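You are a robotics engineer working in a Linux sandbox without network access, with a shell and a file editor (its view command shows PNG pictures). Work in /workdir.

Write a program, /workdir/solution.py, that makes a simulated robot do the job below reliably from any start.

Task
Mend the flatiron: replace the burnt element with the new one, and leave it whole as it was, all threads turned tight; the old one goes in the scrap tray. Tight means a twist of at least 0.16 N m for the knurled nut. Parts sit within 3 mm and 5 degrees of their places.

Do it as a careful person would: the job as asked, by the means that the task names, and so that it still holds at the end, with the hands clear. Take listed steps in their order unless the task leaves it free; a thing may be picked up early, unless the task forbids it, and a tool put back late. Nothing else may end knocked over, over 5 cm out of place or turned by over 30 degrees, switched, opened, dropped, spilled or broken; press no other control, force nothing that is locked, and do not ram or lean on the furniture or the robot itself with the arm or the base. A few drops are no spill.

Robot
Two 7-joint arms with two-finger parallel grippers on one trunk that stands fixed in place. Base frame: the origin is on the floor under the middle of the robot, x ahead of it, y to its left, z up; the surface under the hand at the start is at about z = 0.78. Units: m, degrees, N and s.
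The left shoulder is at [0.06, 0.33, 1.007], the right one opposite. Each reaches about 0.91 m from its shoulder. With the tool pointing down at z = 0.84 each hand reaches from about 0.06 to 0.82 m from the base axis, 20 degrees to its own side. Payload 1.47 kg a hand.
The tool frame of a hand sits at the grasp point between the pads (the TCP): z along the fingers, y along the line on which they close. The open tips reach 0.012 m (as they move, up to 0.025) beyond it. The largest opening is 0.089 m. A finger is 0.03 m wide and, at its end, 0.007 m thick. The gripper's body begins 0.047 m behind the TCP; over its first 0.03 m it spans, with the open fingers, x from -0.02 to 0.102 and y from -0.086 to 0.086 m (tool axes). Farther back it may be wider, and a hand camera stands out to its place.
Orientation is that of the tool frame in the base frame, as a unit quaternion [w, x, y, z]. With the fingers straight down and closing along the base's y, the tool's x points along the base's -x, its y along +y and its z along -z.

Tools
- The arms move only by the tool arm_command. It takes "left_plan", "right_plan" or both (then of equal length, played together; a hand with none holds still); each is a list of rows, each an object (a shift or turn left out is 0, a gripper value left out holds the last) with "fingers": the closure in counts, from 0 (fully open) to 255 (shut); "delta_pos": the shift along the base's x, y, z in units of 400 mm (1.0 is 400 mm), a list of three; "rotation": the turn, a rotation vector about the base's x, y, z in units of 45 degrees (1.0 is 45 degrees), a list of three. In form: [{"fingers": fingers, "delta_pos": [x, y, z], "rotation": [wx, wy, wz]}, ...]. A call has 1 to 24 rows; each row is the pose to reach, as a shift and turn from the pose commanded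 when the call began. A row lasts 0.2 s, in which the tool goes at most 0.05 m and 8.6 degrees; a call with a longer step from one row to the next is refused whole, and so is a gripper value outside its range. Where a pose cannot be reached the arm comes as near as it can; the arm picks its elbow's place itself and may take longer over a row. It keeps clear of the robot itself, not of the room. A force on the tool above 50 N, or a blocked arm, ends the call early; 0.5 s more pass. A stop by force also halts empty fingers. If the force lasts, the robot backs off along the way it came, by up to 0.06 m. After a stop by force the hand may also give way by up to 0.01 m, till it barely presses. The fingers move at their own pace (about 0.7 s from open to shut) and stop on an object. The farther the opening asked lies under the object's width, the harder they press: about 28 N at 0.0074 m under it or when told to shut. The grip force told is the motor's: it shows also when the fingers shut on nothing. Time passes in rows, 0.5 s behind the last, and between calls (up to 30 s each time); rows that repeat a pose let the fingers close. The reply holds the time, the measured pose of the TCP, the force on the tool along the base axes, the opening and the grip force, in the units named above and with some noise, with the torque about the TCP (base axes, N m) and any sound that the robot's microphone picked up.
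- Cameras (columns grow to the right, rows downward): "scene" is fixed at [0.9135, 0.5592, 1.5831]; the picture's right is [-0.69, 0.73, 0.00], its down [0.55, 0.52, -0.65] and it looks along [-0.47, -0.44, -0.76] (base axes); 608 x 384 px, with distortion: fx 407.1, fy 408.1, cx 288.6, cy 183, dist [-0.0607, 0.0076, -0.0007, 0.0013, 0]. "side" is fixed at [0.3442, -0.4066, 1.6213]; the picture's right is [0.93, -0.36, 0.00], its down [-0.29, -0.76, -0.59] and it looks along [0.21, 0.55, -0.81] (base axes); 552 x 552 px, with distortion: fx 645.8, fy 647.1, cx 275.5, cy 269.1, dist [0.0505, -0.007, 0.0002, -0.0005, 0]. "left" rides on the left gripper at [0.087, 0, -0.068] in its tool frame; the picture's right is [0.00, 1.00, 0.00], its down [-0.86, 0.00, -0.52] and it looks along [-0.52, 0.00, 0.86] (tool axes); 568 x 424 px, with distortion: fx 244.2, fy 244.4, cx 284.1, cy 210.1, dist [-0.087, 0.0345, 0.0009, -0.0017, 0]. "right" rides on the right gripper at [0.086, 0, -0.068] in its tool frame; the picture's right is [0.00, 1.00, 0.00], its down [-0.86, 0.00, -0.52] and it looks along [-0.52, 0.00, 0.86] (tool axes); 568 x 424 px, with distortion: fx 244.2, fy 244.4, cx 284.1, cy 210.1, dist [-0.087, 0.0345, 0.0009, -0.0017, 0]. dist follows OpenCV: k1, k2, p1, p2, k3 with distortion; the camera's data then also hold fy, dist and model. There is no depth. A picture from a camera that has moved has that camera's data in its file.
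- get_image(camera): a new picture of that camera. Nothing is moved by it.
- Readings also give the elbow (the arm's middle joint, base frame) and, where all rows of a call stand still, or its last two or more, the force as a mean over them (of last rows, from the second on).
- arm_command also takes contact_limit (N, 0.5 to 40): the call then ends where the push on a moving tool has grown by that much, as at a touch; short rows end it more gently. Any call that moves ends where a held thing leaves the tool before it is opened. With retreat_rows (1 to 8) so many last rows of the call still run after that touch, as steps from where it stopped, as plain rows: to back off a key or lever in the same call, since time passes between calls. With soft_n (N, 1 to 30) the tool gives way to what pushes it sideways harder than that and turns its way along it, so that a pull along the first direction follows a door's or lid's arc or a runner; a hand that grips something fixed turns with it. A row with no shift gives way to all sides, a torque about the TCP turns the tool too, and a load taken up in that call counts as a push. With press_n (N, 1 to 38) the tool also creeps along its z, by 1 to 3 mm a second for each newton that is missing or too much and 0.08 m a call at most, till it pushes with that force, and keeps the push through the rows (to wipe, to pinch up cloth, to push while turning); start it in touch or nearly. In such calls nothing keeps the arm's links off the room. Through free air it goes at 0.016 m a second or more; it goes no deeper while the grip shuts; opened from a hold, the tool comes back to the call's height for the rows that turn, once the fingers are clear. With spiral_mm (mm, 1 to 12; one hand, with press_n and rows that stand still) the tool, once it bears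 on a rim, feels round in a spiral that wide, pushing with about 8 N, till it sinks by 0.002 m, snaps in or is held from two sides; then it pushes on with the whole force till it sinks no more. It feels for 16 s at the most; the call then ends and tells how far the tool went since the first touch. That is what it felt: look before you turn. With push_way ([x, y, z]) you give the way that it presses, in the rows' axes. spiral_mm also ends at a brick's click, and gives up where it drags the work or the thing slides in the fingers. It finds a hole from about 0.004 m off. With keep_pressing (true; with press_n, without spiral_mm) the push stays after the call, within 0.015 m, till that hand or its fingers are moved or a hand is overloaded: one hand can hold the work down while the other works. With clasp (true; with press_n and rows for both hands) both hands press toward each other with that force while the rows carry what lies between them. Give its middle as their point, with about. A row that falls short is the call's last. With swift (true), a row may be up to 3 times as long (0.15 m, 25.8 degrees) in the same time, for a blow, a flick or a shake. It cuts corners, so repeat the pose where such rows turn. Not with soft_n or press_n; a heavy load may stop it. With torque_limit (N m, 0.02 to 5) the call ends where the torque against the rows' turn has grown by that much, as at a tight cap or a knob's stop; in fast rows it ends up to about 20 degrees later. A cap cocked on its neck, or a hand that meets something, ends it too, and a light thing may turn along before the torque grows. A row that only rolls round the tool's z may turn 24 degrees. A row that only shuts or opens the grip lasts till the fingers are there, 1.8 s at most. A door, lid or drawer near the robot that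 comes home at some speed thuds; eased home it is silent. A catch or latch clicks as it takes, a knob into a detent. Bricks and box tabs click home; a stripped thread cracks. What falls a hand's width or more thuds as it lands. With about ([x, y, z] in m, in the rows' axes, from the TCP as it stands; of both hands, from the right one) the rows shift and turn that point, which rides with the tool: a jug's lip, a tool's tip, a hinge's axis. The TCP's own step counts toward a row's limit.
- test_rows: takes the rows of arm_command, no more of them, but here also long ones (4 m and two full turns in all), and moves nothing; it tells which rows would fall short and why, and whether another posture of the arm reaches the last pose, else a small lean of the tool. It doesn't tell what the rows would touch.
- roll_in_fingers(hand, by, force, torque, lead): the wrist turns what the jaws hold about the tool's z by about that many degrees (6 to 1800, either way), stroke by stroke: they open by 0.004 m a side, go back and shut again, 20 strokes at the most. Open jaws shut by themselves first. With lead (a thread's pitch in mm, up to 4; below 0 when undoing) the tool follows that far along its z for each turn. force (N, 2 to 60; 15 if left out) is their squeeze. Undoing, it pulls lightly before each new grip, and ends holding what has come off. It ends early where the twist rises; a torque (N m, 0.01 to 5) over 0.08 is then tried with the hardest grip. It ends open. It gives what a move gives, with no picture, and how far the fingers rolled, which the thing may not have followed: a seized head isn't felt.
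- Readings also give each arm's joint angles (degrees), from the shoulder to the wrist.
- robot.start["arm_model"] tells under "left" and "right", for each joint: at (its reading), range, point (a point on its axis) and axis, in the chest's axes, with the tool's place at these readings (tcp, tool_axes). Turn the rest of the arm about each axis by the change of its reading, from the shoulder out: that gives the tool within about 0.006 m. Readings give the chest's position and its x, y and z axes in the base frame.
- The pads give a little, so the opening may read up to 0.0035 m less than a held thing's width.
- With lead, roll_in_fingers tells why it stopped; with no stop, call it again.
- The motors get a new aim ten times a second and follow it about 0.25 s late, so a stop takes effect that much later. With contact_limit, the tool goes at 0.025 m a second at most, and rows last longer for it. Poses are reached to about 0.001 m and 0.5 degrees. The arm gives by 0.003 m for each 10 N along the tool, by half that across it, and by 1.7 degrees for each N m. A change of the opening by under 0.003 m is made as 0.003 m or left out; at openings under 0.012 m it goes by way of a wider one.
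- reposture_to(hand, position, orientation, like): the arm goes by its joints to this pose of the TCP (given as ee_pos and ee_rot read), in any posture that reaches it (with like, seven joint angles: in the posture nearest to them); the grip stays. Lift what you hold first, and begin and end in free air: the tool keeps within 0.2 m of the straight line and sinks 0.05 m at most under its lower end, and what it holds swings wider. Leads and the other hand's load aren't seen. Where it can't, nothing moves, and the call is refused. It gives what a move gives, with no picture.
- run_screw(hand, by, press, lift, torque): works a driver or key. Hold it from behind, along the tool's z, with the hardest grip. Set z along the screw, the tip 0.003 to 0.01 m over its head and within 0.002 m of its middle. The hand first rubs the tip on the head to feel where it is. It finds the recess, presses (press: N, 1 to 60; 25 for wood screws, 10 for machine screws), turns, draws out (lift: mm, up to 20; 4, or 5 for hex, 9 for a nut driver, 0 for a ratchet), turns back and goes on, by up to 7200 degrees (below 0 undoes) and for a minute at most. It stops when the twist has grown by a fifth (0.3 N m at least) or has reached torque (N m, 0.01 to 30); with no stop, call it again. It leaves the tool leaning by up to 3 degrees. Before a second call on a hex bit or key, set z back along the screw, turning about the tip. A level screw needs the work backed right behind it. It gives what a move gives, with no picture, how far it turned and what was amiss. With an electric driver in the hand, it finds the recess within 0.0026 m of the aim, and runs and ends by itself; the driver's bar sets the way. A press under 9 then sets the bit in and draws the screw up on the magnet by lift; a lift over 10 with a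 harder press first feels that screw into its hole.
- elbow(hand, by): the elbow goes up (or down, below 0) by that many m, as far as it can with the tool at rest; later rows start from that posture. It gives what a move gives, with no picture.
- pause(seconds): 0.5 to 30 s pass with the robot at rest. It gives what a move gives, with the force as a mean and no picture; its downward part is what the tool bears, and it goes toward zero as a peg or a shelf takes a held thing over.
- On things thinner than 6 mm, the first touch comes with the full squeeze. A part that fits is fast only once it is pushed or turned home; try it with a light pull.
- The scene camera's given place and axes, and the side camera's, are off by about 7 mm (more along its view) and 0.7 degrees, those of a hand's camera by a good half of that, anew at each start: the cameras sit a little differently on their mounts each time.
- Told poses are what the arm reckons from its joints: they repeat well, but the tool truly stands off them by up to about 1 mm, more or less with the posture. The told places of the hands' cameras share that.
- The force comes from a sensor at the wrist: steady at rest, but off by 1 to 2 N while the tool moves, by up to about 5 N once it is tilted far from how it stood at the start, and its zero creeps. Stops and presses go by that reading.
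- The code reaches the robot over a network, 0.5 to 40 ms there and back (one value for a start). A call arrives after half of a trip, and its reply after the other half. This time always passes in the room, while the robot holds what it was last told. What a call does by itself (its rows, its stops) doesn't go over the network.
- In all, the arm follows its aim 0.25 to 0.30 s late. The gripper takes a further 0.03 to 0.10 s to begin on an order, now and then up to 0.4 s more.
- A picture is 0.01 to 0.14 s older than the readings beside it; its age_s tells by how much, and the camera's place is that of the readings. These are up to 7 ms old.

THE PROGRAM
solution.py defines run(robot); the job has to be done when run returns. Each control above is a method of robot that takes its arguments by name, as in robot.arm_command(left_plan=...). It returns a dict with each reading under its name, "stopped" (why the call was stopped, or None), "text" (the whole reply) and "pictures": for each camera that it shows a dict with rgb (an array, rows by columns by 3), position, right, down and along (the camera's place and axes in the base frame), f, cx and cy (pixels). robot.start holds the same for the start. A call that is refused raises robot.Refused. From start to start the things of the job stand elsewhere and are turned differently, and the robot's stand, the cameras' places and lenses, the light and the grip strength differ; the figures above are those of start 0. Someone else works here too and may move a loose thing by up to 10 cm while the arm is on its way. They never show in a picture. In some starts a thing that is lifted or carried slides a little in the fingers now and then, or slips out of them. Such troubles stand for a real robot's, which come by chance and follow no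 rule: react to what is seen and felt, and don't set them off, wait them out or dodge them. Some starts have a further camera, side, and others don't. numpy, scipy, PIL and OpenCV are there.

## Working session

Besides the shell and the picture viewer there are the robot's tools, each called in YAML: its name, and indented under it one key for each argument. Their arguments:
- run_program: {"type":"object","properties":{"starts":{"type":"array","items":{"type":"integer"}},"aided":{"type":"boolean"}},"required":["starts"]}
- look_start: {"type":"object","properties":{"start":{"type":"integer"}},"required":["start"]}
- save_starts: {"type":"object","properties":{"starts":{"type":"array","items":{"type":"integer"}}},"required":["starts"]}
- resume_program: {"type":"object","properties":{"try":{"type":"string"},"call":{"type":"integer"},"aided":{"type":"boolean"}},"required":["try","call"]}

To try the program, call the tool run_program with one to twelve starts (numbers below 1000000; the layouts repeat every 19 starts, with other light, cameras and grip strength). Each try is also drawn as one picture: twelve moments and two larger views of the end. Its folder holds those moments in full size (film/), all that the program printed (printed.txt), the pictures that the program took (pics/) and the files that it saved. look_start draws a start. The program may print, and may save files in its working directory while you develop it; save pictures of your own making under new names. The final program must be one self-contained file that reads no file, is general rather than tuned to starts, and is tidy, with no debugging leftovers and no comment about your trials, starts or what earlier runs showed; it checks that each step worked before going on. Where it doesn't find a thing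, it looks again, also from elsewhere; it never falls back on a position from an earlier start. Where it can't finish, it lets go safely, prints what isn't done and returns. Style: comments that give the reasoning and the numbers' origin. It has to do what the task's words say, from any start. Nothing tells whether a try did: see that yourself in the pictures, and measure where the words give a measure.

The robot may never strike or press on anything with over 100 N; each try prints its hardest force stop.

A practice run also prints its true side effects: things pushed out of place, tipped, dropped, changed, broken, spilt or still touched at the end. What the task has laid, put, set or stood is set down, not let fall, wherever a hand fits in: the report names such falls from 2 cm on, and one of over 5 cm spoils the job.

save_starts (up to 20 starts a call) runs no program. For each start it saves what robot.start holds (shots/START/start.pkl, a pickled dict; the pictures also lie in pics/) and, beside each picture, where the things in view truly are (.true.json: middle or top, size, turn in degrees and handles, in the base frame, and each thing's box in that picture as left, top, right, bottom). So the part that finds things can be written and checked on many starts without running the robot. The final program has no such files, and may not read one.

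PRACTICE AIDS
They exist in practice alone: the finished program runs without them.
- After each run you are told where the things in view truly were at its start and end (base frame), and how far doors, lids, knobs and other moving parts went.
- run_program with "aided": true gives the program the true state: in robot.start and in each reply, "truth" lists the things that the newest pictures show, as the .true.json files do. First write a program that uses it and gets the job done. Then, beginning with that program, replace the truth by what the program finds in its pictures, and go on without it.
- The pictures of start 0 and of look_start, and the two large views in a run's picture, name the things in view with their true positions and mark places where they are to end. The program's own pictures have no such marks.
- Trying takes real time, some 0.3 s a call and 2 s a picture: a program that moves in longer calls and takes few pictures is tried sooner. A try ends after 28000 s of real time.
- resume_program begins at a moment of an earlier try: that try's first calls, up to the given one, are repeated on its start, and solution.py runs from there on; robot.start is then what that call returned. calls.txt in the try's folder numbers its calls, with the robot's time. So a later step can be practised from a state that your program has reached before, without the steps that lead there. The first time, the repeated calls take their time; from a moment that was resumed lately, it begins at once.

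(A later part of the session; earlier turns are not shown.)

```bash
cd /workdir; cat src/a_geom.py src/b_shape.py src/c_parts.py
```

```text
"""Mend the flatiron: strip it down, swap the element and build it up again.

The left hand does the work and its camera does the measuring. Every part has a small
edge model, which is fitted to the pictures before each grip, and again in the hand
before the part goes over the studs. Lengths are in m and angles in degrees; a pose is
a 4 x 4 matrix.
"""
from contextlib import suppress
from functools import partial
from itertools import cycle

import cv2
import numpy as np
from scipy.spatial import ConvexHull, HalfspaceIntersection
from scipy.spatial.transform import Rotation

MM = 0.001
X, Y, Z = np.eye(3)
STILL = np.zeros(3)


# ---------------------------------------------------------------- poses

def shift(*offset):
    T = np.eye(4)
    T[:3, 3] = np.ravel(offset)
    return T


def turn(rotvec):
    T = np.eye(4)
    T[:3, :3] = cv2.Rodrigues(np.radians(np.asarray(rotvec, float)))[0]
    return T


def flat(x, y, z, yaw):
    return shift(x, y, z) @ turn(yaw * Z)


def turn_of(T):
    return shift(-T[:3, 3]) @ T


def inv(T):
    return np.linalg.inv(T)


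def carry(T, points):
    return np.asarray(points) @ T[:3, :3].T + T[:3, 3]


def norm(v):
    return np.linalg.norm(v, axis=-1)


def unit(v):
    return v / np.maximum(norm(v), 1e-12)[..., None]


def wrap(angle):
    return (angle + 180) % 360 - 180


def yaw_of(T):
    return np.degrees(np.arctan2(T[1, 0] - T[0, 1], T[0, 0] + T[1, 1]))


def tilt_of(T):
    return np.degrees(np.arccos(np.clip(T[2, 2], -1, 1)))


def step_between(A, B):
    """The shift and the turn (base axes, about A's origin) that take pose A to pose B."""
    spin = Rotation.from_matrix(B[:3, :3] @ A[:3, :3].T).as_rotvec(degrees=True)
    return B[:3, 3] - A[:3, 3], spin


def at_height(T, z):
    return shift(0, 0, z - T[2, 3]) @ T


def stepped(T, offset, spin=STILL):
    """T shifted and turned along the base's axes, about its own origin."""
    return shift(T[:3, 3] + offset) @ turn(spin) @ shift(-T[:3, 3]) @ T


# ---------------------------------------------------------------- edge models

EDGE, DARK, BRIGHT, LINE = range(4)  # any step; darker or brighter inside; a thin dark line


def box(x0, x1, y0, y1):
    return np.array([[x0, y0], [x1, y0], [x1, y1], [x0, y1]], float)


def disc(x, y, radius, corners=24):
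    a = np.linspace(0, 2 * np.pi, corners, endpoint=False)
    return np.c_[x + radius * np.cos(a), y + radius * np.sin(a)]


def level(outline, z):
    return np.c_[outline, np.full(len(outline), z)]


def prism(outline, z0, z1, top=None):
    return np.r_[level(outline, z0), level(outline if top is None else top, z1)]


def planes_of(points):
    return np.unique(ConvexHull(points).equations.round(7), axis=0)


def hidden_by(solids, points, eye):
    """Which points have one of these convex solids (lists of planes) between them and the eye."""
    rays = eye - points
    starts = points + 0.4 * MM * unit(rays)
    hidden = np.zeros(len(points), bool)
    for planes in solids:
        outside = starts @ planes[:, :3].T + planes[:, 3]
        slope = rays @ planes[:, :3].T
        t = -outside / np.where(np.abs(slope) < 1e-12, 1e-12, slope)
        enters = np.where(slope < 0, t, 0).max(axis=1, initial=0)
        leaves = np.where(slope >= 0, t, 1).min(axis=1, initial=1)
        hidden |= enters < leaves
    return hidden


class Shape:
    """Convex solids and surface marks, given in mm, kept as points along their edges."""

    def __init__(self, name, spacing=4.0):
        self.name, self.spacing = name, spacing
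        self.solids, self.hulls = [], []
        self.samples = np.zeros((0, 18))
        self.patches = []

    @property
    def corners(self):
        return np.concatenate(self.hulls)

    def _edge(self, a, b, faces, outward, crease, kind, weight):
        length = norm(b - a)
        count = max(1, round(length / self.spacing))
        at = a + np.outer((np.arange(count) + 0.5) / count, b - a)
        rest = np.r_[(b - a) / length, faces[0], faces[1], outward, crease, kind,
                     weight * length / count / self.spacing]
        self.samples = np.r_[self.samples, np.c_[at * MM, np.tile(rest, (count, 1))]]

    def solid(self, points, kind=EDGE, weight=1.0, creases=0.0):
        """Its outline shows as `kind`; edges between two faces in view count by `creases`."""
        hull = ConvexHull(points)
        normals = hull.equations[:, :3]
        for i, neighbours in enumerate(hull.neighbors):
            for j in neighbours[neighbours > i]:
                bend = normals[i] @ normals[j]
                if weight and bend < 0.9999:
                    a, b = points[np.intersect1d(hull.simplices[i], hull.simplices[j])]
                    self._edge(a, b, normals[[i, j]], unit(normals[i] + normals[j]),
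                               creases * (bend < 0.75), kind, weight)
        self.solids.append(planes_of(points * MM))
        self.hulls.append(points[hull.vertices] * MM)
        return self

    def mark(self, path, z, kind=EDGE, weight=1.0, closed=True):
        """A figure on a face that looks up; closed ones run anticlockwise."""
        points = level(path, z)
        for a, b in list(zip(points, np.roll(points, -1, axis=0)))[:None if closed else -1]:
            self._edge(a, b, (Z, Z), np.cross(unit(b - a), Z), -1, kind, weight)
        return self

    def colour(self, tint, points, z):
        self.patches += [(tint, p * MM) for p in level(np.array(points, float), z)]
        return self

    def add(self, other, T):
        """Take in another shape, at the pose T."""
        s = other.samples.copy()
        s[:, :15] = (s[:, :15].reshape(-1, 3) @ T[:3, :3].T).reshape(-1, 15)
        s[:, :3] += T[:3, 3]
        self.samples = np.r_[self.samples, s]
        self.solids += [planes @ inv(T) for planes in other.solids]
        self.hulls += [carry(T, points) for points in other.hulls]
        self.patches += [(tint, carry(T, p)) for tint, p in other.patches]
        return self

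    def facing(self, eye):
        """Points, tangents, outward directions, kinds and weights of the edges seen from eye."""
        s = self.samples
        to_eye = unit(eye - s[:, :3])
        first, second = ((s[:, k:k + 3] * to_eye).sum(axis=1) > 0 for k in (6, 9))
        inner = first & second
        weight = s[:, 17] * np.where(inner, np.abs(s[:, 15]), first | second)
        kind = np.where(inner & (s[:, 15] > 0), EDGE, s[:, 16]).astype(int)
        keep = weight > 0
        keep[keep] = ~hidden_by(self.solids, s[keep, :3], eye)
        return s[keep, :3], s[keep, 3:6], s[keep, 12:15], kind[keep], weight[keep]


# ---------------------------------------------------------------- the parts
# Sizes in mm, as they measure in the hand camera. A part's origin lies midway between its
# two holes, on its underside, with x toward the nose. Colours are shares of the table's white.

STUDS = (-50, 50)


def outline(inset=0.0, heel=-90.0):
    """The sole's outline, drawn in all round and cut off at the heel; the parts above share it."""
    side = np.array([[-90, 44], [-83.8, 49.8], [-60, 53.4], [-30, 53.9], [4.5, 50.5], [34, 43.2],
                     [63.4, 31], [89, 16.4], [108.5, 2]])
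    lines = ConvexHull(np.r_[side, side * [1, -1]]).equations + [0, 0, inset]
    return HalfspaceIntersection(np.r_[lines, [[-1, 0, heel]]], np.zeros(2)).intersections


def make_base():
    shape = Shape("base").solid(prism(outline(), 0, 8), creases=1)
    for x in STUDS:
        shape.solid(prism(disc(x, 0, 2.6, 12), 8, 118), weight=0.4)
    return shape.colour((0.8, 0.8, 0.8), [(-85, 25), (-85, -25), (-40, 50), (-40, -50), (103, 0)], 8)


def make_element(name, colour, burnt):
    rim = outline(6.8)
    side = np.array(sorted(rim[rim[:, 1] > 0].tolist()))
    shape = Shape(name).solid(prism(rim, 0, 2.5))
    shape.solid(prism(box(-80.9, -66.2, -16.8, 16.8), 2.5, 16), creases=1)
    for x in STUDS:
        shape.mark(disc(x, 0, 3.2, 12), 2.5, DARK, 3)
    for y in (-1, 1):
        shape.mark(disc(-74, 9 * y, 3, 8), 16.5, weight=1.5)
        for x in -59.3 + 5.52 * np.arange(25):  # the turns of the wire, a little aslant
            end = np.interp(x, *side.T) - 5.5
            slant = 0.03 * (end - 9)
            if not (burnt and y < 0 and -12 < x < 22):  # where the scorch covers them
                shape.mark([[x + slant, 9 * y], [x - slant, end * y]], 2.5, LINE, 0.25, closed=False)
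    return shape.colour(colour, [(-72, 30), (-72, -30), (-25, 0), (0, 0), (25, 0), (80, 0)], 2.5)


def make_plate():
    shape = Shape("pressure plate").solid(prism(outline(8.8, heel=-62), 0, 6), DARK)
    shape.solid(prism(box(-34.4, 34.4, -6.3, 6.3), 6, 20.3), weight=0.3, creases=1)
    for x in STUDS:
        shape.mark(disc(x, 0, 3.3, 12), 6, weight=2)
    spots = [(x, y) for x in (-50, -15, 20) for y in (-30, 30)] + [(70, 0)]
    return shape.colour((0.35, 0.34, 0.34), spots, 6)


def make_hood():
    shell = np.r_[level(outline(0.3), 0), level(outline(2.6), 23), level(outline(3.9), 26)]
    shape = Shape("hood").solid(shell, weight=0.7).solid(prism(disc(0, 0, 18.9), 26, 40), DARK)
    for x in STUDS:
        shape.mark(disc(x, 0, 3.3, 12), 26, weight=2)
    return shape.colour((0.33, 0.33, 0.34), disc(0, 0, 15, 6), 40)


def make_handle():
    shape = Shape("handle", 3)
    for x in STUDS:
        shape.solid(prism(disc(x, 0, 12.9), 0, 70), creases=1).mark(disc(x, 0, 5, 12), 70, DARK, 2)
    shape.solid(np.r_[prism(box(-45, 45, -11.3, 11.3), 53, 66), prism(box(-45, 45, -8.5, 8.5), 50, 68.7)])
    shape.solid(prism(box(-81, -55, -11.6, 11.6), 15, 37.6))  # the socket, and its two pins
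    for y in (-6, 6):
        shape.solid(prism(disc(y, 26.4, 2, 8), -89.7, -78)[:, [2, 0, 1]])
    red = (0.52, 0.24, 0.24)
    return shape.colour(red, [(-25, 0), (0, 0), (25, 0)], 69).colour(red, [(-73, 0)], 37.6)


def make_nut():
    shape = Shape("nut", 2).solid(prism(disc(0, 0, 12.95), 0, 12), creases=1)
    shape.mark(disc(0, 0, 3.6, 12), 12, weight=1.5)
    return shape.colour((0.62, 0.52, 0.24), disc(0, 0, 8.5, 6), 12)


def make_tray():
    shape = Shape("scrap tray", 8).solid(prism(box(-117.5, 117.5, -67.5, 67.5), 0, 22))
    spots = [(x, y) for x in (-95, -50, 0, 50, 95) for y in (-45, 45)]
    return shape.colour((0.85, 0.27, 0.26), spots, 4)


def make_mat():
    shape = Shape("mat", 8).solid(prism(box(-124.7, 124.7, -74.7, 74.7), 0, 4), DARK)
    spots = [(x, y) for x in (-115, -40, 40, 115) for y in (-66, 66)]
    return shape.colour((0.5, 0.52, 0.55), spots, 4)


BASE, PLATE, HOOD, HANDLE, NUT = make_base(), make_plate(), make_hood(), make_handle(), make_nut()
NEW = make_element("new element", (0.85, 0.84, 0.75), burnt=False)
BURNT = make_element("burnt element", (0.52, 0.39, 0.29), burnt=True)
TRAY, MAT = make_tray(), make_mat()
```

```bash
cd /workdir; cat src/d_vision.py
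```

```text
# ---------------------------------------------------------------- pictures

def finger_solids(opening):
    """The fingers and the gripper's body in the hand's frame, a little oversize."""
    half = opening / 2 / MM
    tip = 13 * np.clip((half - 20) / 24, 0, 1) ** 2 - 26  # the tips draw back as they open
    solids = [prism(box(-22, 22, -75, 75), 46, 90)]
    for side in (np.array([1, 1, 1]), np.array([1, -1, 1])):
        pad = prism(box(-13, 13, half - 0.5, half + 9), tip, tip + 40, box(-15, 15, half - 0.5, half + 17))
        link = prism(box(-19, 19, half - 1, half + 25), tip + 35, 70, box(-22, 22, 0, 75))
        solids += [pad * side, link * side]
    return [points * MM for points in solids]


def told_pose(picture):
    pose = shift(picture["position"])
    pose[:3, :3] = Rotation.from_matrix(np.array([picture[k] for k in ("right", "down", "along")]).T).as_matrix()
    return pose


class Lens:
    """How a camera truly sits on its mount: a pose in the told camera's frame."""

    def __init__(self):
        self.error = np.eye(4)


class View:
    """One picture, with the pose and opening of the hand that took it."""

    def __init__(self, picture, told, lens, hand, opening):
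        self.image = picture["rgb"].astype(np.float32)
        pixels = self.image[::4, ::4].reshape(-1, 3)
        order = np.argsort(pixels.min(axis=1))
        # The table is the largest bright, colourless thing in view; glints lie above it.
        self.white = np.median(pixels[order[len(order) * 75 // 100:len(order) * 92 // 100]], axis=0) + 1
        self.focal = np.array([picture["f"], picture["fy"]])
        self.centre = np.array([picture["cx"], picture["cy"]])
        self.dist = picture["dist"]
        self.told, self.lens, self.hand = told, lens, hand
        self.fingers = [planes_of(points) for points in finger_solids(opening)]
        self.slack = np.eye(4)  # this posture's own error, found along with a fit

    @property
    def pose(self):
        return self.told @ self.lens.error @ self.slack

    def project(self, points):
        p = carry(inv(self.pose), points)
        x, y = (p[..., k] / np.maximum(p[..., 2], 1e-3) for k in (0, 1))
        k1, k2, p1, p2, k3 = self.dist
        r2 = np.minimum(x * x + y * y, 3)  # the lens model folds back beyond the picture
        radial = 1 + r2 * (k1 + r2 * (k2 + r2 * k3))
        u = x * radial + 2 * p1 * x * y + p2 * (r2 + 2 * x * x)
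        v = y * radial + 2 * p2 * x * y + p1 * (r2 + 2 * y * y)
        return np.stack([u, v], -1) * self.focal + self.centre

    def shows(self, points, things=()):
        """Which points lie inside the picture, and neither behind the fingers nor these things."""
        pixels = self.project(points)
        seen = ((pixels > 3) & (pixels < np.array(self.image.shape[1::-1]) - 4)).all(axis=-1)
        for solids, pose in [(self.fingers, self.hand)] + [(t.shape.solids, t.pose) for t in things]:
            back = inv(pose)
            seen[seen] = ~hidden_by(solids, carry(back, points[seen]), carry(back, self.pose[:3, 3]))
        return seen

    def read(self, pixels):
        return cv2.remap(self.image, pixels.astype(np.float32), None, cv2.INTER_LINEAR,
                         borderMode=cv2.BORDER_REPLICATE)

    def from_above(self, xs, ys, z):
        """The picture redrawn on the level z (rows along x), and a weight that says how well
        each cell is seen: 0 behind the fingers, else the pixels that fall on it."""
        coarse = np.meshgrid(*[v.reshape(-1, 2).mean(1) for v in (xs, ys)], [z], indexing="ij")
        cells = np.stack(coarse, -1)[:, :, 0]
        rays = cells - self.pose[:3, 3]
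        seen = self.shows(cells.reshape(-1, 3)).reshape(cells.shape[:2])
        weight = cv2.erode(seen * (-rays[..., 2] / norm(rays) ** 3), np.ones((3, 3)))
        pixels, weight = (cv2.resize(a.astype(np.float32), None, fx=2, fy=2)
                          for a in (self.project(cells), weight))
        return self.read(pixels), weight


class Thing:
    """A shape at a pose. `doubt` is how far a fit may move it: mm along, then degrees about
    its own axes (one standard deviation)."""

    def __init__(self, shape, pose, doubt=(0, 0, 0, 0, 0, 0)):
        self.shape, self.pose, self.doubt = shape, pose, doubt
        self.score = self.seen = 0.0

    def off(self, pose):
        """How far the most displaced corner stands from where it would at this pose."""
        return norm(carry(self.pose - pose, self.shape.corners)).max()

    def edges(self, view, others=()):
        points, along, outward, kind, weight = self.shape.facing(carry(inv(self.pose), view.pose[:3, 3]))
        points, R = carry(self.pose, points), self.pose[:3, :3]
        keep = view.shows(points, [other for other in others if other is not self])
        return points[keep], along[keep] @ R.T, outward[keep] @ R.T, kind[keep], weight[keep]

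    def tone(self, views, others=()):
        """How well its colours agree with the pictures, from 0 to 1."""
        colours, points = zip(*self.shape.patches)
        points, agreed = carry(self.pose, points), []
        for view in views:
            pixels = view.read(view.project(points)[None])[0] / view.white
            agreed += [likeness(pixels[k], colours[k]) for k in np.flatnonzero(view.shows(points, [self, *others]))]
        return float(np.mean(agreed)) if agreed else 0.5


def half_clear(brightness):
    """The step in grey levels that counts as half an edge: 12 % of the light, plus the grain."""
    return 0.12 * brightness + 5


def match_edges(view, points, along, outward, kind, reach):
    """For each model point, the nearest clear edge across it, within about `reach` (m).

    Returns its offset and the search width in pixels, its clearness (0 to 1), and the
    offset's change per m that the point moves."""
    pixels = view.project(points)
    slopes = np.stack([view.project(points + 1e-5 * axis) - pixels for axis in (X, Y, Z)], -1) / 1e-5
    tangent = unit(np.einsum("nij,nj->ni", slopes, along))
    normal = tangent[:, ::-1] * [1, -1]
    normal *= np.where(np.einsum("ni,nij,nj->n", normal, slopes, outward) < 0, -1, 1)[:, None]
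    gain = np.einsum("ni,nij->nj", normal, slopes)
    width = np.clip(reach * norm(gain), 1.0, 10)
    steps = np.arange(-2 * np.ceil(width.max()) - 2, 2 * np.ceil(width.max()) + 2.1, 0.5)
    across = pixels[:, None] + steps[:, None] * normal[:, None]
    profile = sum(view.read(across + k * tangent[:, None]) for k in (-1, 0, 1)) / 3
    before, here, after = profile[:, :-4], profile[:, 2:-2], profile[:, 4:]
    rise = after - before
    response = np.choose(kind[:, None], [norm(rise) / np.sqrt(3), rise.mean(-1), -rise.mean(-1),
                                         (after + before - 2 * here).mean(-1)])
    left, mid, right = response[:, :-2], response[:, 1:-1], response[:, 2:]
    offset = steps[3:-3] + 0.25 * (left - right) / np.minimum(left - 2 * mid + right, -1e-3)
    contrast = np.maximum(mid, 0) / half_clear(here[:, 1:-1].mean(-1))
    clear = np.where((mid >= left) & (mid > right), contrast ** 2 / (1 + contrast ** 2), 0)
    best = np.arange(len(points)), (clear * np.exp(-0.5 * (offset / width[:, None]) ** 2)).argmax(1)
    return offset[best], width, clear[best], gain


def fit(things, views, reach=4 * MM, others=(), lens_doubt=(0, 0, 0, 0, 0, 0), rounds=8):
    """Move the things (and, given lens_doubt, the camera on its mount) till the edges agree.

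    Gauss-Newton on the offsets across the edges. Each thing gets a score from 0 to 1, the
    share of its edges in view that the pictures bear out, and the count of those in view."""
    arm_doubt = (0.4, 0.4, 0.3, 0.05, 0.05, 0.05) if len(views) > 1 else (0,) * 6
    doubt = np.array([t.doubt for t in things] + [arm_doubt] * len(views) + [lens_doubt], float)
    scale = (doubt * [MM, MM, MM, *np.radians([1, 1, 1])]).ravel()
    moved = np.zeros(len(scale))  # in standard deviations
    for width in np.geomspace(reach, 0.4 * MM, rounds - 2).tolist() + [0.4 * MM] * 2:
        normal, pull = np.eye(len(scale)), -moved
        for i, thing in enumerate(things):
            agreed = thing.seen = 0.0
            for j, view in enumerate(views):
                points, along, outward, kind, weight = thing.edges(view, [*things, *others])
                if len(points) == 0:
                    continue
                offset, window, clear, gain = match_edges(view, points, along, outward, kind, width)
                rows = np.zeros((len(points), len(scale)))
                for k, frame, sign in ((i, thing.pose, 1), (len(things) + j, view.pose, -1),
                                       (len(doubt) - 1, view.pose, -1)):
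                    lever = np.cross(points - frame[:3, 3], gain)
                    rows[:, 6 * k:6 * k + 6] = sign * np.c_[gain @ frame[:3, :3], lever @ frame[:3, :3]]
                rows *= scale
                trust = weight * clear / (1 + (offset / (0.7 * window)) ** 2) ** 2 / window ** 2
                normal += rows.T @ (rows * trust[:, None])
                pull = pull + rows.T @ (offset * trust)
                agreed += (weight * clear * np.exp(-0.5 * offset ** 2)).sum()
                thing.seen += weight.sum()
            thing.score = agreed / max(thing.seen, 1e-9)
        step = np.linalg.solve(normal, pull)
        moved += step
        changes = [shift(s[:3]) @ turn(np.degrees(s[3:])) for s in (step * scale).reshape(-1, 6)]
        for thing, change in zip(things, changes):
            thing.pose = thing.pose @ change
        for view, change in zip(views, changes[len(things):]):
            view.slack = view.slack @ change
        views[0].lens.error = views[0].lens.error @ changes[-1]
    for view in views:
        view.slack = np.eye(4)
    return things[0]


def tint_of(rgb):
    """Log brightness and two log colour ratios."""
    r, g, b = np.moveaxis(np.log(np.asarray(rgb, np.float32) + 0.03), -1, 0)
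    return np.stack([(r + g + b) / 3, r - g, g - b], -1)


def likeness(rgb, colour):
    """How like a colour these pixels are, from 0 to 1. Brightness counts for less than hue,
    since shade and sheen change it."""
    aim = tint_of(colour)
    spread = np.r_[0.45, 0.1 + 0.4 * np.abs(aim[1:])].astype(np.float32)
    return np.exp(-0.5 * (((tint_of(rgb) - aim) / spread) ** 2).sum(-1))


def grain_of(image):
    """Edge strength and direction per cell, as a complex number with the angle doubled."""
    scale = half_clear(cv2.blur(image.mean(-1), (3, 3)))[..., None]
    slope = (cv2.Sobel(image, -1, 0, 1) + 1j * cv2.Sobel(image, -1, 1, 0)) / (4 * scale)
    grain = (slope ** 2).mean(-1)
    return grain / (1 + np.abs(grain))


def search(shape, views, area, z, count=3, yaws=range(0, 360, 6)):
    """The likeliest places for a shape that stands at height z with its origin inside
    area (x0, x1, y0, y1): its edges and colours are slid over the views, seen from above."""
    cell = 3 * MM
    rim = int(norm(shape.corners[:, :2]).max() / cell) + 2
    size = [int((area[k + 1] - area[k]) / cell) + 1 for k in (0, 2)]
    xs, ys = (area[2 * k] + cell * (np.arange(2 * (size[k] + 2 * rim)) / 2 - rim - 0.25) for k in (0, 1))
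    layers = {}

    def layer(height, colour=None):
        key = round(height / (8 * MM))
        if key not in layers:
            layers[key] = [view.from_above(xs, ys, z + height) for view in views]
        if (key, colour) not in layers:
            maps = [w * (likeness(cv2.blur(im, (3, 3)) / view.white, colour) if colour else grain_of(im))
                    for view, (im, w) in zip(views, layers[key])]
            mean = sum(maps) / (sum(w for _, w in layers[key]) + 1e-6)
            layers[key, colour] = [cv2.GaussianBlur(np.float32(part), (0, 0), 1.5)[::2, ::2].copy()
                                   for part in (mean.real, mean.imag)]
        return layers[key, colour]

    def under(image, point):
        i, j = np.round(point[:2] / cell).astype(int) + rim
        return image[i:i + size[0], j:j + size[1]]

    points, along, _, _, weight = shape.facing(100 * Z)
    chosen = np.searchsorted(np.cumsum(weight), (np.arange(70) + 0.5) / 70 * weight.sum())
    scores = []
    for yaw in yaws:
        T = turn(yaw * Z)
        edges, colours = np.zeros((2, *size), np.float32)
        for point, (ax, ay, _) in zip(carry(T, points[chosen]), carry(T, along[chosen])):
            real, imag = layer(point[2])
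            edges += under(real, point) * float(ay * ay - ax * ax)
            edges -= under(imag, point) * float(2 * ax * ay)
        for colour, point in shape.patches:
            colours += under(layer(point[2], colour)[0], carry(T, point))
        scores.append(edges / 70 * (0.1 + colours / len(shape.patches)))
    scores, yaws, found = np.array(scores), np.array(yaws), []
    for _ in range(count):
        k, i, j = np.unravel_index(scores.argmax(), scores.shape)
        found.append(flat(area[0] + i * cell, area[2] + j * cell, z, yaws[k]))
        scores[np.abs(wrap(yaws - yaws[k])) < 15, max(i - 4, 0):i + 5, max(j - 4, 0):j + 5] = -1
    return found


def square(pose, half):
    x, y = pose[:2, 3]
    return x - half, x + half, y - half, y + half


def best_fit(shape, guesses, doubt, views, others=(), reach=4 * MM, allowed=lambda pose: True):
    """The best of the fits from these guesses, and from around it: like edges side by side
    (the element's wires, a rim and its shadow) can catch a single fit."""
    def attempt(pose):
        thing = fit([Thing(shape, pose, doubt)], views, reach, others)
        thing.score *= allowed(thing.pose)
        return thing

    def merit(thing):
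        return thing.score * (0.5 + thing.tone(views, others)) * thing.seen / (thing.seen + 15)

    best = max(map(attempt, guesses), key=merit)
    nudges = [shift(s[:3] * MM) @ turn(s[3:]) for s in np.r_[np.diag(doubt), -np.diag(doubt)]
              if np.abs(s).max() >= 3]
    for _ in range(3):
        rival = max([attempt(best.pose @ nudge) for nudge in nudges], key=merit, default=best)
        if merit(rival) < merit(best) + 0.02:
            break
        best = rival
    return best
```

```bash
cd /workdir; cat src/e_hand.py src/f_table.py
```

```text
# ---------------------------------------------------------------- the arm
# A hand's frame is the tool frame turned over: z up the wrist, x toward the camera. At the
# identity the fingers point down, so a hand that holds a part upright shares its axes.

TURN_OVER = turn(180 * X)
TIPS = 25 * MM       # how far the nearly shut fingers reach below the TCP
SPARE = 12 * MM      # reach kept in hand, since a stretched arm follows badly
ROLL_END = 160       # the wrist rolls 175 degrees either way


class Trouble(Exception):
    """A step did not work out."""


class Slipped(Trouble):
    """The held part has left the fingers."""


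class Hand:
    def __init__(self, robot, side):
        self.robot, self.side, self.lens = robot, side, Lens()
        first_joint = robot.start["arm_model"][side]["point"][0]
        self.shoulder = robot.start["chest position"] + np.array(first_joint) @ robot.start["chest axes"]
        self.empty = -np.inf  # the opening below which the fingers have lost what they held
        self.note(robot.start)
        self.aim = self.pose  # the commanded pose, which rows are reckoned from
        self.camera = inv(self.pose) @ told_pose(robot.start["pictures"][side])

    def note(self, reply):
        """Keep the readings of a reply; tells whether the call ran to its end."""
        w, x, y, z = reply[self.side + "_ee_rot"]
        tool = shift(reply[self.side + "_ee_pos"])
        tool[:3, :3] = Rotation.from_quat([x, y, z, w]).as_matrix()
        self.pose = tool @ TURN_OVER
        self.elbow = reply[self.side + "_elbow"]
        self.twist = reply[self.side + "_ft_torque"][2]
        self.opening = reply[self.side + "_opening"]
        self.stopped = reply.get("stopped")
        if self.stopped:
            self.aim = self.pose
        if "left the tool" in (self.stopped or "") or self.opening < self.empty:
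            raise Slipped("it slipped out of the fingers")
        return not self.stopped

    def look(self):
        self.note(self.robot.pause(seconds=0.5))  # a picture is up to 0.14 s old: let the arm settle
        picture = self.robot.get_image(camera=self.side)["pictures"][self.side]
        # The camera's axes are told more finely than the tool's. Its place has an offset of its
        # own, of up to 1 mm, so the place is taken from the readings that the arm is steered by.
        pose = shift(self.pose[:3, 3]) @ turn_of(told_pose(picture) @ inv(self.camera))
        return View(picture, pose @ self.camera, self.lens, pose, self.opening)

    def bearing(self, point):
        return np.degrees(np.arctan2(point[1] - self.shoulder[1], point[0] - self.shoulder[0]))

    def spare(self, poses):
        """How much farther the arm could stretch. From the arm model: the wrist lies 0.247 up the
        tool and 0.076 off its axis, and at most 0.649 from the shoulder."""
        up = poses[..., :3, 2]
        span = poses[..., :3, 3] + 0.247 * up - self.shoulder
        along = (span * up).sum(-1)
        return 0.649 - np.hypot(along, norm(span - along[..., None] * up) - 0.076)

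    def roll_at(self, poses):
        """The wrist's roll at these poses, with the elbow straight up."""
        offset = poses[..., :2, 3] - self.shoulder[:2]
        yaw = np.arctan2(poses[..., 1, 0], poses[..., 0, 0])
        return wrap(np.degrees(yaw - np.arctan2(offset[..., 1], offset[..., 0])))

    def reaches(self, poses):
        """Whether the arm's length, the wrist's roll and its bend allow these poses."""
        outward = (unit(poses[..., :2, 3] - self.shoulder[:2]) * poses[..., :2, 2]).sum(-1)
        return (self.spare(poses) >= SPARE) & (np.abs(self.roll_at(poses)) <= ROLL_END + 1) & (outward < 0.55)

    def nearest(self, pose, spare=SPARE):
        """The pose, drawn in toward the shoulder till it is in reach."""
        inward = unit((self.shoulder - pose[:3, 3]) * [1, 1, 0])
        for _ in range(150):
            if self.spare(pose) >= spare:
                break
            pose = stepped(pose, 2 * MM * inward)
        return pose

    def play(self, rows, **limits):
        """Rows of (shift, turn, finger counts or None), in m and degrees."""
        plan = [{"delta_pos": list(np.divide(offset, 0.4)), "rotation": list(np.divide(spin, 45)),
                 **({} if fingers is None else {"fingers": fingers})} for offset, spin, fingers in rows]
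        reply = self.robot.arm_command(**{self.side + "_plan": plan}, **limits)
        self.aim = stepped(self.aim, *rows[-1][:2])
        return self.note(reply)

    def slide(self, target, touch=None, step=0.04):
        """Go straight to a pose; with `touch` (N), slowly, and only till it pushes that hard."""
        limits = {"contact_limit": touch} if touch else {}
        while True:
            offset, spin = step_between(self.aim, target)
            count = int(max(norm(offset) / (min(step, 5 * MM) if touch else step), norm(spin) / 8)) + 1
            rows = [(offset * k / count, spin * k / count, None) for k in range(1, count + 1)]
            if count < 24:
                return self.play(rows + rows[-1:], **limits)
            if not self.play(rows[:24] if count > 26 else rows[:20], **limits):
                return False

    def steer(self, target):
        """Go straight to a pose, turning the way round that the wrist's range allows. The pace
        is gentle, so that a part that slips is not flung."""
        start = self.aim
        yaws = [self.roll_at(pose) + self.bearing(pose[:3, 3]) for pose in (start, target)]
        legs = int(abs(yaws[1] - yaws[0]) / 150) + 1
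        for k in range(1, legs + 1):
            via = stepped(start, (target - start)[:3, 3] * k / legs, (yaws[1] - yaws[0]) * k / legs * Z)
            if not self.slide(via if k < legs else target, step=0.025):
                raise Trouble("the arm was stopped on its way")

    def raise_elbow(self):
        """Bring a wandered elbow up again: the arm's own error changes with its posture."""
        across = np.cross(Z, unit((self.pose[:3, 3] - self.shoulder) * [1, 1, 0]))
        if abs((self.elbow - self.shoulder) @ across) > 0.04:
            with suppress(self.robot.Refused):
                self.note(self.robot.elbow(hand=self.side, by=0.2))

    def rise(self, height, **options):
        return self.slide(stepped(self.aim, height * Z), **options)

    def settle(self, target, touch):
        """Go to a pose, and take out most of the lag if it is more than the arm's smallest step."""
        self.slide(target, touch)
        lag = (self.pose - target)[:3, 3]
        if norm(lag[:2]) > 0.6 * MM:
            self.aim = stepped(self.aim, 0.7 * lag)
            self.slide(target, touch)

    def sink(self, height, touch, step=5 * MM):
        """Go straight down to a height, or till something bears the tool. A stop lets the arm
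        give way, so what merely binds on a stud's flank comes free and the way is taken up again."""
        while True:
            start = self.pose[2, 3]
            if self.slide(at_height(self.aim, height), touch, step) or self.pose[2, 3] > start - 1 * MM:
                return

    def swing(self, target):
        """Go to a pose by the joints, elbow up, which undoes the wandering that many straight
        moves bring. The tool may sag by 50 mm on the way."""
        x, y, z, w = Rotation.from_matrix((target @ TURN_OVER)[:3, :3]).as_quat()
        out = norm((target[:3, 3] - self.shoulder)[:2]) - 0.55
        like = [-self.bearing(target[:3, 3]), 16 + 220 * out, 0, 97 - 300 * out, 0, 68 + 90 * out,
                np.clip(self.roll_at(target), -170, 170)]
        try:
            reply = self.robot.reposture_to(hand=self.side, position=list(target[:3, 3]),
                                            orientation=[w, x, y, z], like=like)
        except self.robot.Refused:
            return self.steer(target)
        self.aim = target
        if not self.note(reply):
            raise Trouble("the arm was stopped on its way")

    @staticmethod
    def counts(opening):
        """The fingers' order for an opening; 0 is shut, which also presses hardest."""
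        return float(np.clip(252.5 - 2820 * opening, 0, 255)) if opening else 255

    def fingers(self, opening):
        self.play([(STILL, STILL, self.counts(opening))] * 2)

    def roll(self, angle, opening, offset=STILL, pace=24, **limits):
        """Set the fingers, then turn about the upright while shifting by `offset`."""
        count = int(np.ceil(abs(angle) / pace))
        return self.play([(offset * k / count, angle * k / count * Z, self.counts(opening))
                          for k in range(count + 1)], **limits)


# ---------------------------------------------------------------- room on the table

TABLE = 0.78
SOLE = TABLE + 4 * MM                # the iron stands on its mat
STUD_TIP = 118 * MM                  # above the sole's underside, as the seats are
CARRY = SOLE + STUD_TIP + 20 * MM    # parts travel with their undersides this high
WORK_AREA = (0.33, 0.93, -0.42, 0.72)
DEPTH = 0.28  # the strip behind the front edge that the job's things use; clutter stands beyond


def lattice(x0, x1, y0, y1, z):
    xs, ys = (np.linspace(a, b, int((b - a) / 14) + 2) for a, b in ((x0, x1), (y0, y1)))
    return np.stack(np.meshgrid(xs, ys, [z]), -1).reshape(-1, 3) * MM


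# The hand's underside, half open: finger tips, knuckles, body, camera; and the wrist, for a lean.
UNDERSIDE = np.r_[lattice(-13, 13, -38, 38, -23), lattice(-22, 22, -60, 60, 8), lattice(-22, 22, -80, 80, 40),
                  lattice(30, 105, -40, 40, 45), lattice(115, 115, -40, 40, 75),
                  np.concatenate([level(disc(0, 0, 46, 12), z) for z in range(77, 260, 35)]) * MM]


class Table:
    """Where the table is bare, as a grid seen from above."""
    CELL = 2.5 * MM

    def __init__(self, views, mat, tray, element):
        self.xs, self.ys = (WORK_AREA[k] + self.CELL * np.arange(
            2 * int((WORK_AREA[k + 1] - WORK_AREA[k]) / self.CELL / 2)) for k in (0, 2))
        layers = [(image / view.white, weight) for view in views
                  for image, weight in [view.from_above(self.xs, self.ys, TABLE)]]
        # Tall things hide the table from some sides, so one clear sight of it is enough.
        # The median takes out the seams and veins of the top.
        self.bare = np.any([(likeness(cv2.medianBlur(image, 5), (0.95, 0.95, 0.95)) > 0.55) & (weight > 1.5)
                            for image, weight in layers], axis=0)
        greys = np.array([np.where(weight > 0, image.mean(-1), np.nan) for image, weight in layers])
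        mat_front = carry(mat.pose, mat.shape.corners)[:, 0].min()
        middle = np.abs(self.ys - mat.pose[1, 3] - 0.1) < 0.3
        self.front = self.rim(greys[:, :, middle], self.xs, self.xs < mat_front + 0.02, 1)
        strip = (self.xs > self.front) & (self.xs < self.front + DEPTH)
        self.left = self.rim(greys[:, strip].transpose(0, 2, 1), self.ys, self.ys > element.pose[1, 3] + 0.03, -1)
        self.back = self.front + DEPTH
        self.bare |= self.heights([mat, tray], 5 * MM) > TABLE  # these are kept track of, wherever they go
        self.bare[self.xs > self.back] = False

    @staticmethod
    def rim(greys, positions, allowed, inward):
        """The straight line across the first axis where the views agree that the bright top ends."""
        steps = inward * np.log((greys[:, 4:] + 0.05) / (greys[:, :-4] + 0.05))
        seen = np.isfinite(steps)
        strength = np.clip(np.nan_to_num(steps), -0.15, 0.15).sum((0, 2)) / (seen.sum((0, 2)) + 100)
        return positions[2:-2][np.argmax(np.where(allowed[2:-2], cv2.blur(strength, (1, 3)).ravel(), -1))]

    def cells(self, points):
        index = np.round((points[..., :2] - [self.xs[0], self.ys[0]]) / self.CELL).astype(int)
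        return np.clip(index, 0, np.array(self.bare.shape) - 1)

    def at(self, grid, points):
        index = self.cells(points)
        return grid[index[..., 0], index[..., 1]]

    def heights(self, things, margin=0.0):
        """The tops of these things on the table, spread sideways by the margin."""
        grid = np.full(self.bare.shape, TABLE)
        hulls = [carry(thing.pose, points) for thing in things for points in thing.shape.hulls]
        for points in sorted(hulls, key=lambda p: p[:, 2].max()):
            outline = cv2.convexHull(self.cells(points)[:, ::-1].astype(np.int32))
            cv2.fillConvexPoly(grid, outline, float(points[:, 2].max()))
        width = 2 * round(margin / self.CELL) + 1
        return cv2.dilate(grid, cv2.getStructuringElement(cv2.MORPH_ELLIPSE, (width, width)))

    def clears(self, hand_poses, heights):
        """Whether the hand stays above these heights, for each of its poses."""
        points = np.einsum("...ij,nj->...ni", hand_poses[..., :3, :3], UNDERSIDE) + hand_poses[..., None, :3, 3]
        return (points[..., 2] > self.at(heights, points)).all(axis=-1)

    def spots(self, part, hand, things, home, gap, overhang, stretch):
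        """Poses on the bare table for a part, handiest first: `gap` from all things, at most
        `overhang` over the edge, with room for the hand, and in reach at carrying height
        (with `stretch`, just above the table)."""
        outside = (self.xs < self.front + 0.01)[:, None] | (self.ys > self.left - 0.01)
        free = (self.bare | outside) & (self.heights(things) <= TABLE)
        room = cv2.distanceTransform(free.astype(np.uint8), cv2.DIST_L2, 3) * self.CELL
        corners = part.shape.corners[:, :2]
        outline = corners[ConvexHull(corners).vertices]
        rim = np.concatenate([np.linspace(a, b, int(norm(b - a) / 0.012) + 1, endpoint=False)
                              for a, b in zip(outline, np.roll(outline, -1, axis=0))])
        footprint = level(np.r_[rim, rim * 0.5], 0)
        places = np.stack(np.meshgrid(self.xs[::3], self.ys[::3], [TABLE]), -1).reshape(-1, 3)
        places = places[(self.at(room, places) > gap) & (places[:, 0] > self.front + 0.025)
                        & (places[:, 1] < self.left - 0.025)]
        heights, poses, costs = self.heights(things, 8 * MM), [], []
        heights[self.xs > self.back + 0.03] = np.inf
        for yaw in range(0, 360, 10):
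            points = places[:, None] + carry(turn(yaw * Z), footprint)
            space = self.at(room, points).min(axis=1)
            over = np.maximum(self.front - points[..., 0].min(1), points[..., 1].max(1) - self.left)
            good = np.flatnonzero((space >= gap) & (over <= overhang))
            T = np.tile(turn(yaw * Z), (len(good), 1, 1))
            T[:, :3, 3] = places[good]
            usable = np.ones(len(T), bool)
            for grip in np.unique([part.grip, part.usual], axis=0):  # to set it down, and to take it again
                usable &= hand.reaches(shift(0, 0, 0.04 if stretch else CARRY - TABLE) @ T @ grip)
                usable[usable] = self.clears(T[usable] @ grip, heights)
            poses.append(T[usable])
            costs.append((norm(places[good] - home[:3, 3]) + 0.0005 * abs(wrap(yaw - yaw_of(home)))
                          - 4 * np.minimum(space[good], 0.02) + 4 * np.maximum(over[good], -0.02))[usable])
        return np.concatenate(poses)[np.argsort(np.concatenate(costs))]

    def plan(self, parts, hand, things, home, needed):
        """A spot for each part, such that the hand also keeps room at the `needed` poses."""
        for gap, overhang, stretch in ((14, -10, 0), (10, 0, 0), (8, 15, 0), (8, 15, 1), (6, 30, 1), (3, 40, 1)):
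            for skip in (0, 0.15, 0.4, 0.7, 0.95):  # if the first part's spot blocks the rest, vary it
                placed, reserved = [], list(needed)
                for part in parts:
                    steady = part.shape in (HOOD, PLATE)  # these are broad enough to overhang
                    options = self.spots(part, hand, [*things, *placed], home, gap * MM,
                                         (overhang if steady else -8) * MM, stretch)
                    options = options[0 if placed else int(skip * len(options)):]
                    for pose in options[::len(options) // 150 + 1]:
                        thing = Thing(part.shape, pose)
                        if self.clears(np.array(reserved), self.heights([thing], 8 * MM)).all():
                            placed.append(thing)
                            reserved.append(pose @ part.grip)
                            break
                    else:
                        break
                if len(placed) == len(parts):
                    return [thing.pose for thing in placed]
                if not placed:
                    break
        raise Trouble("there is no room on the table for the parts")
```

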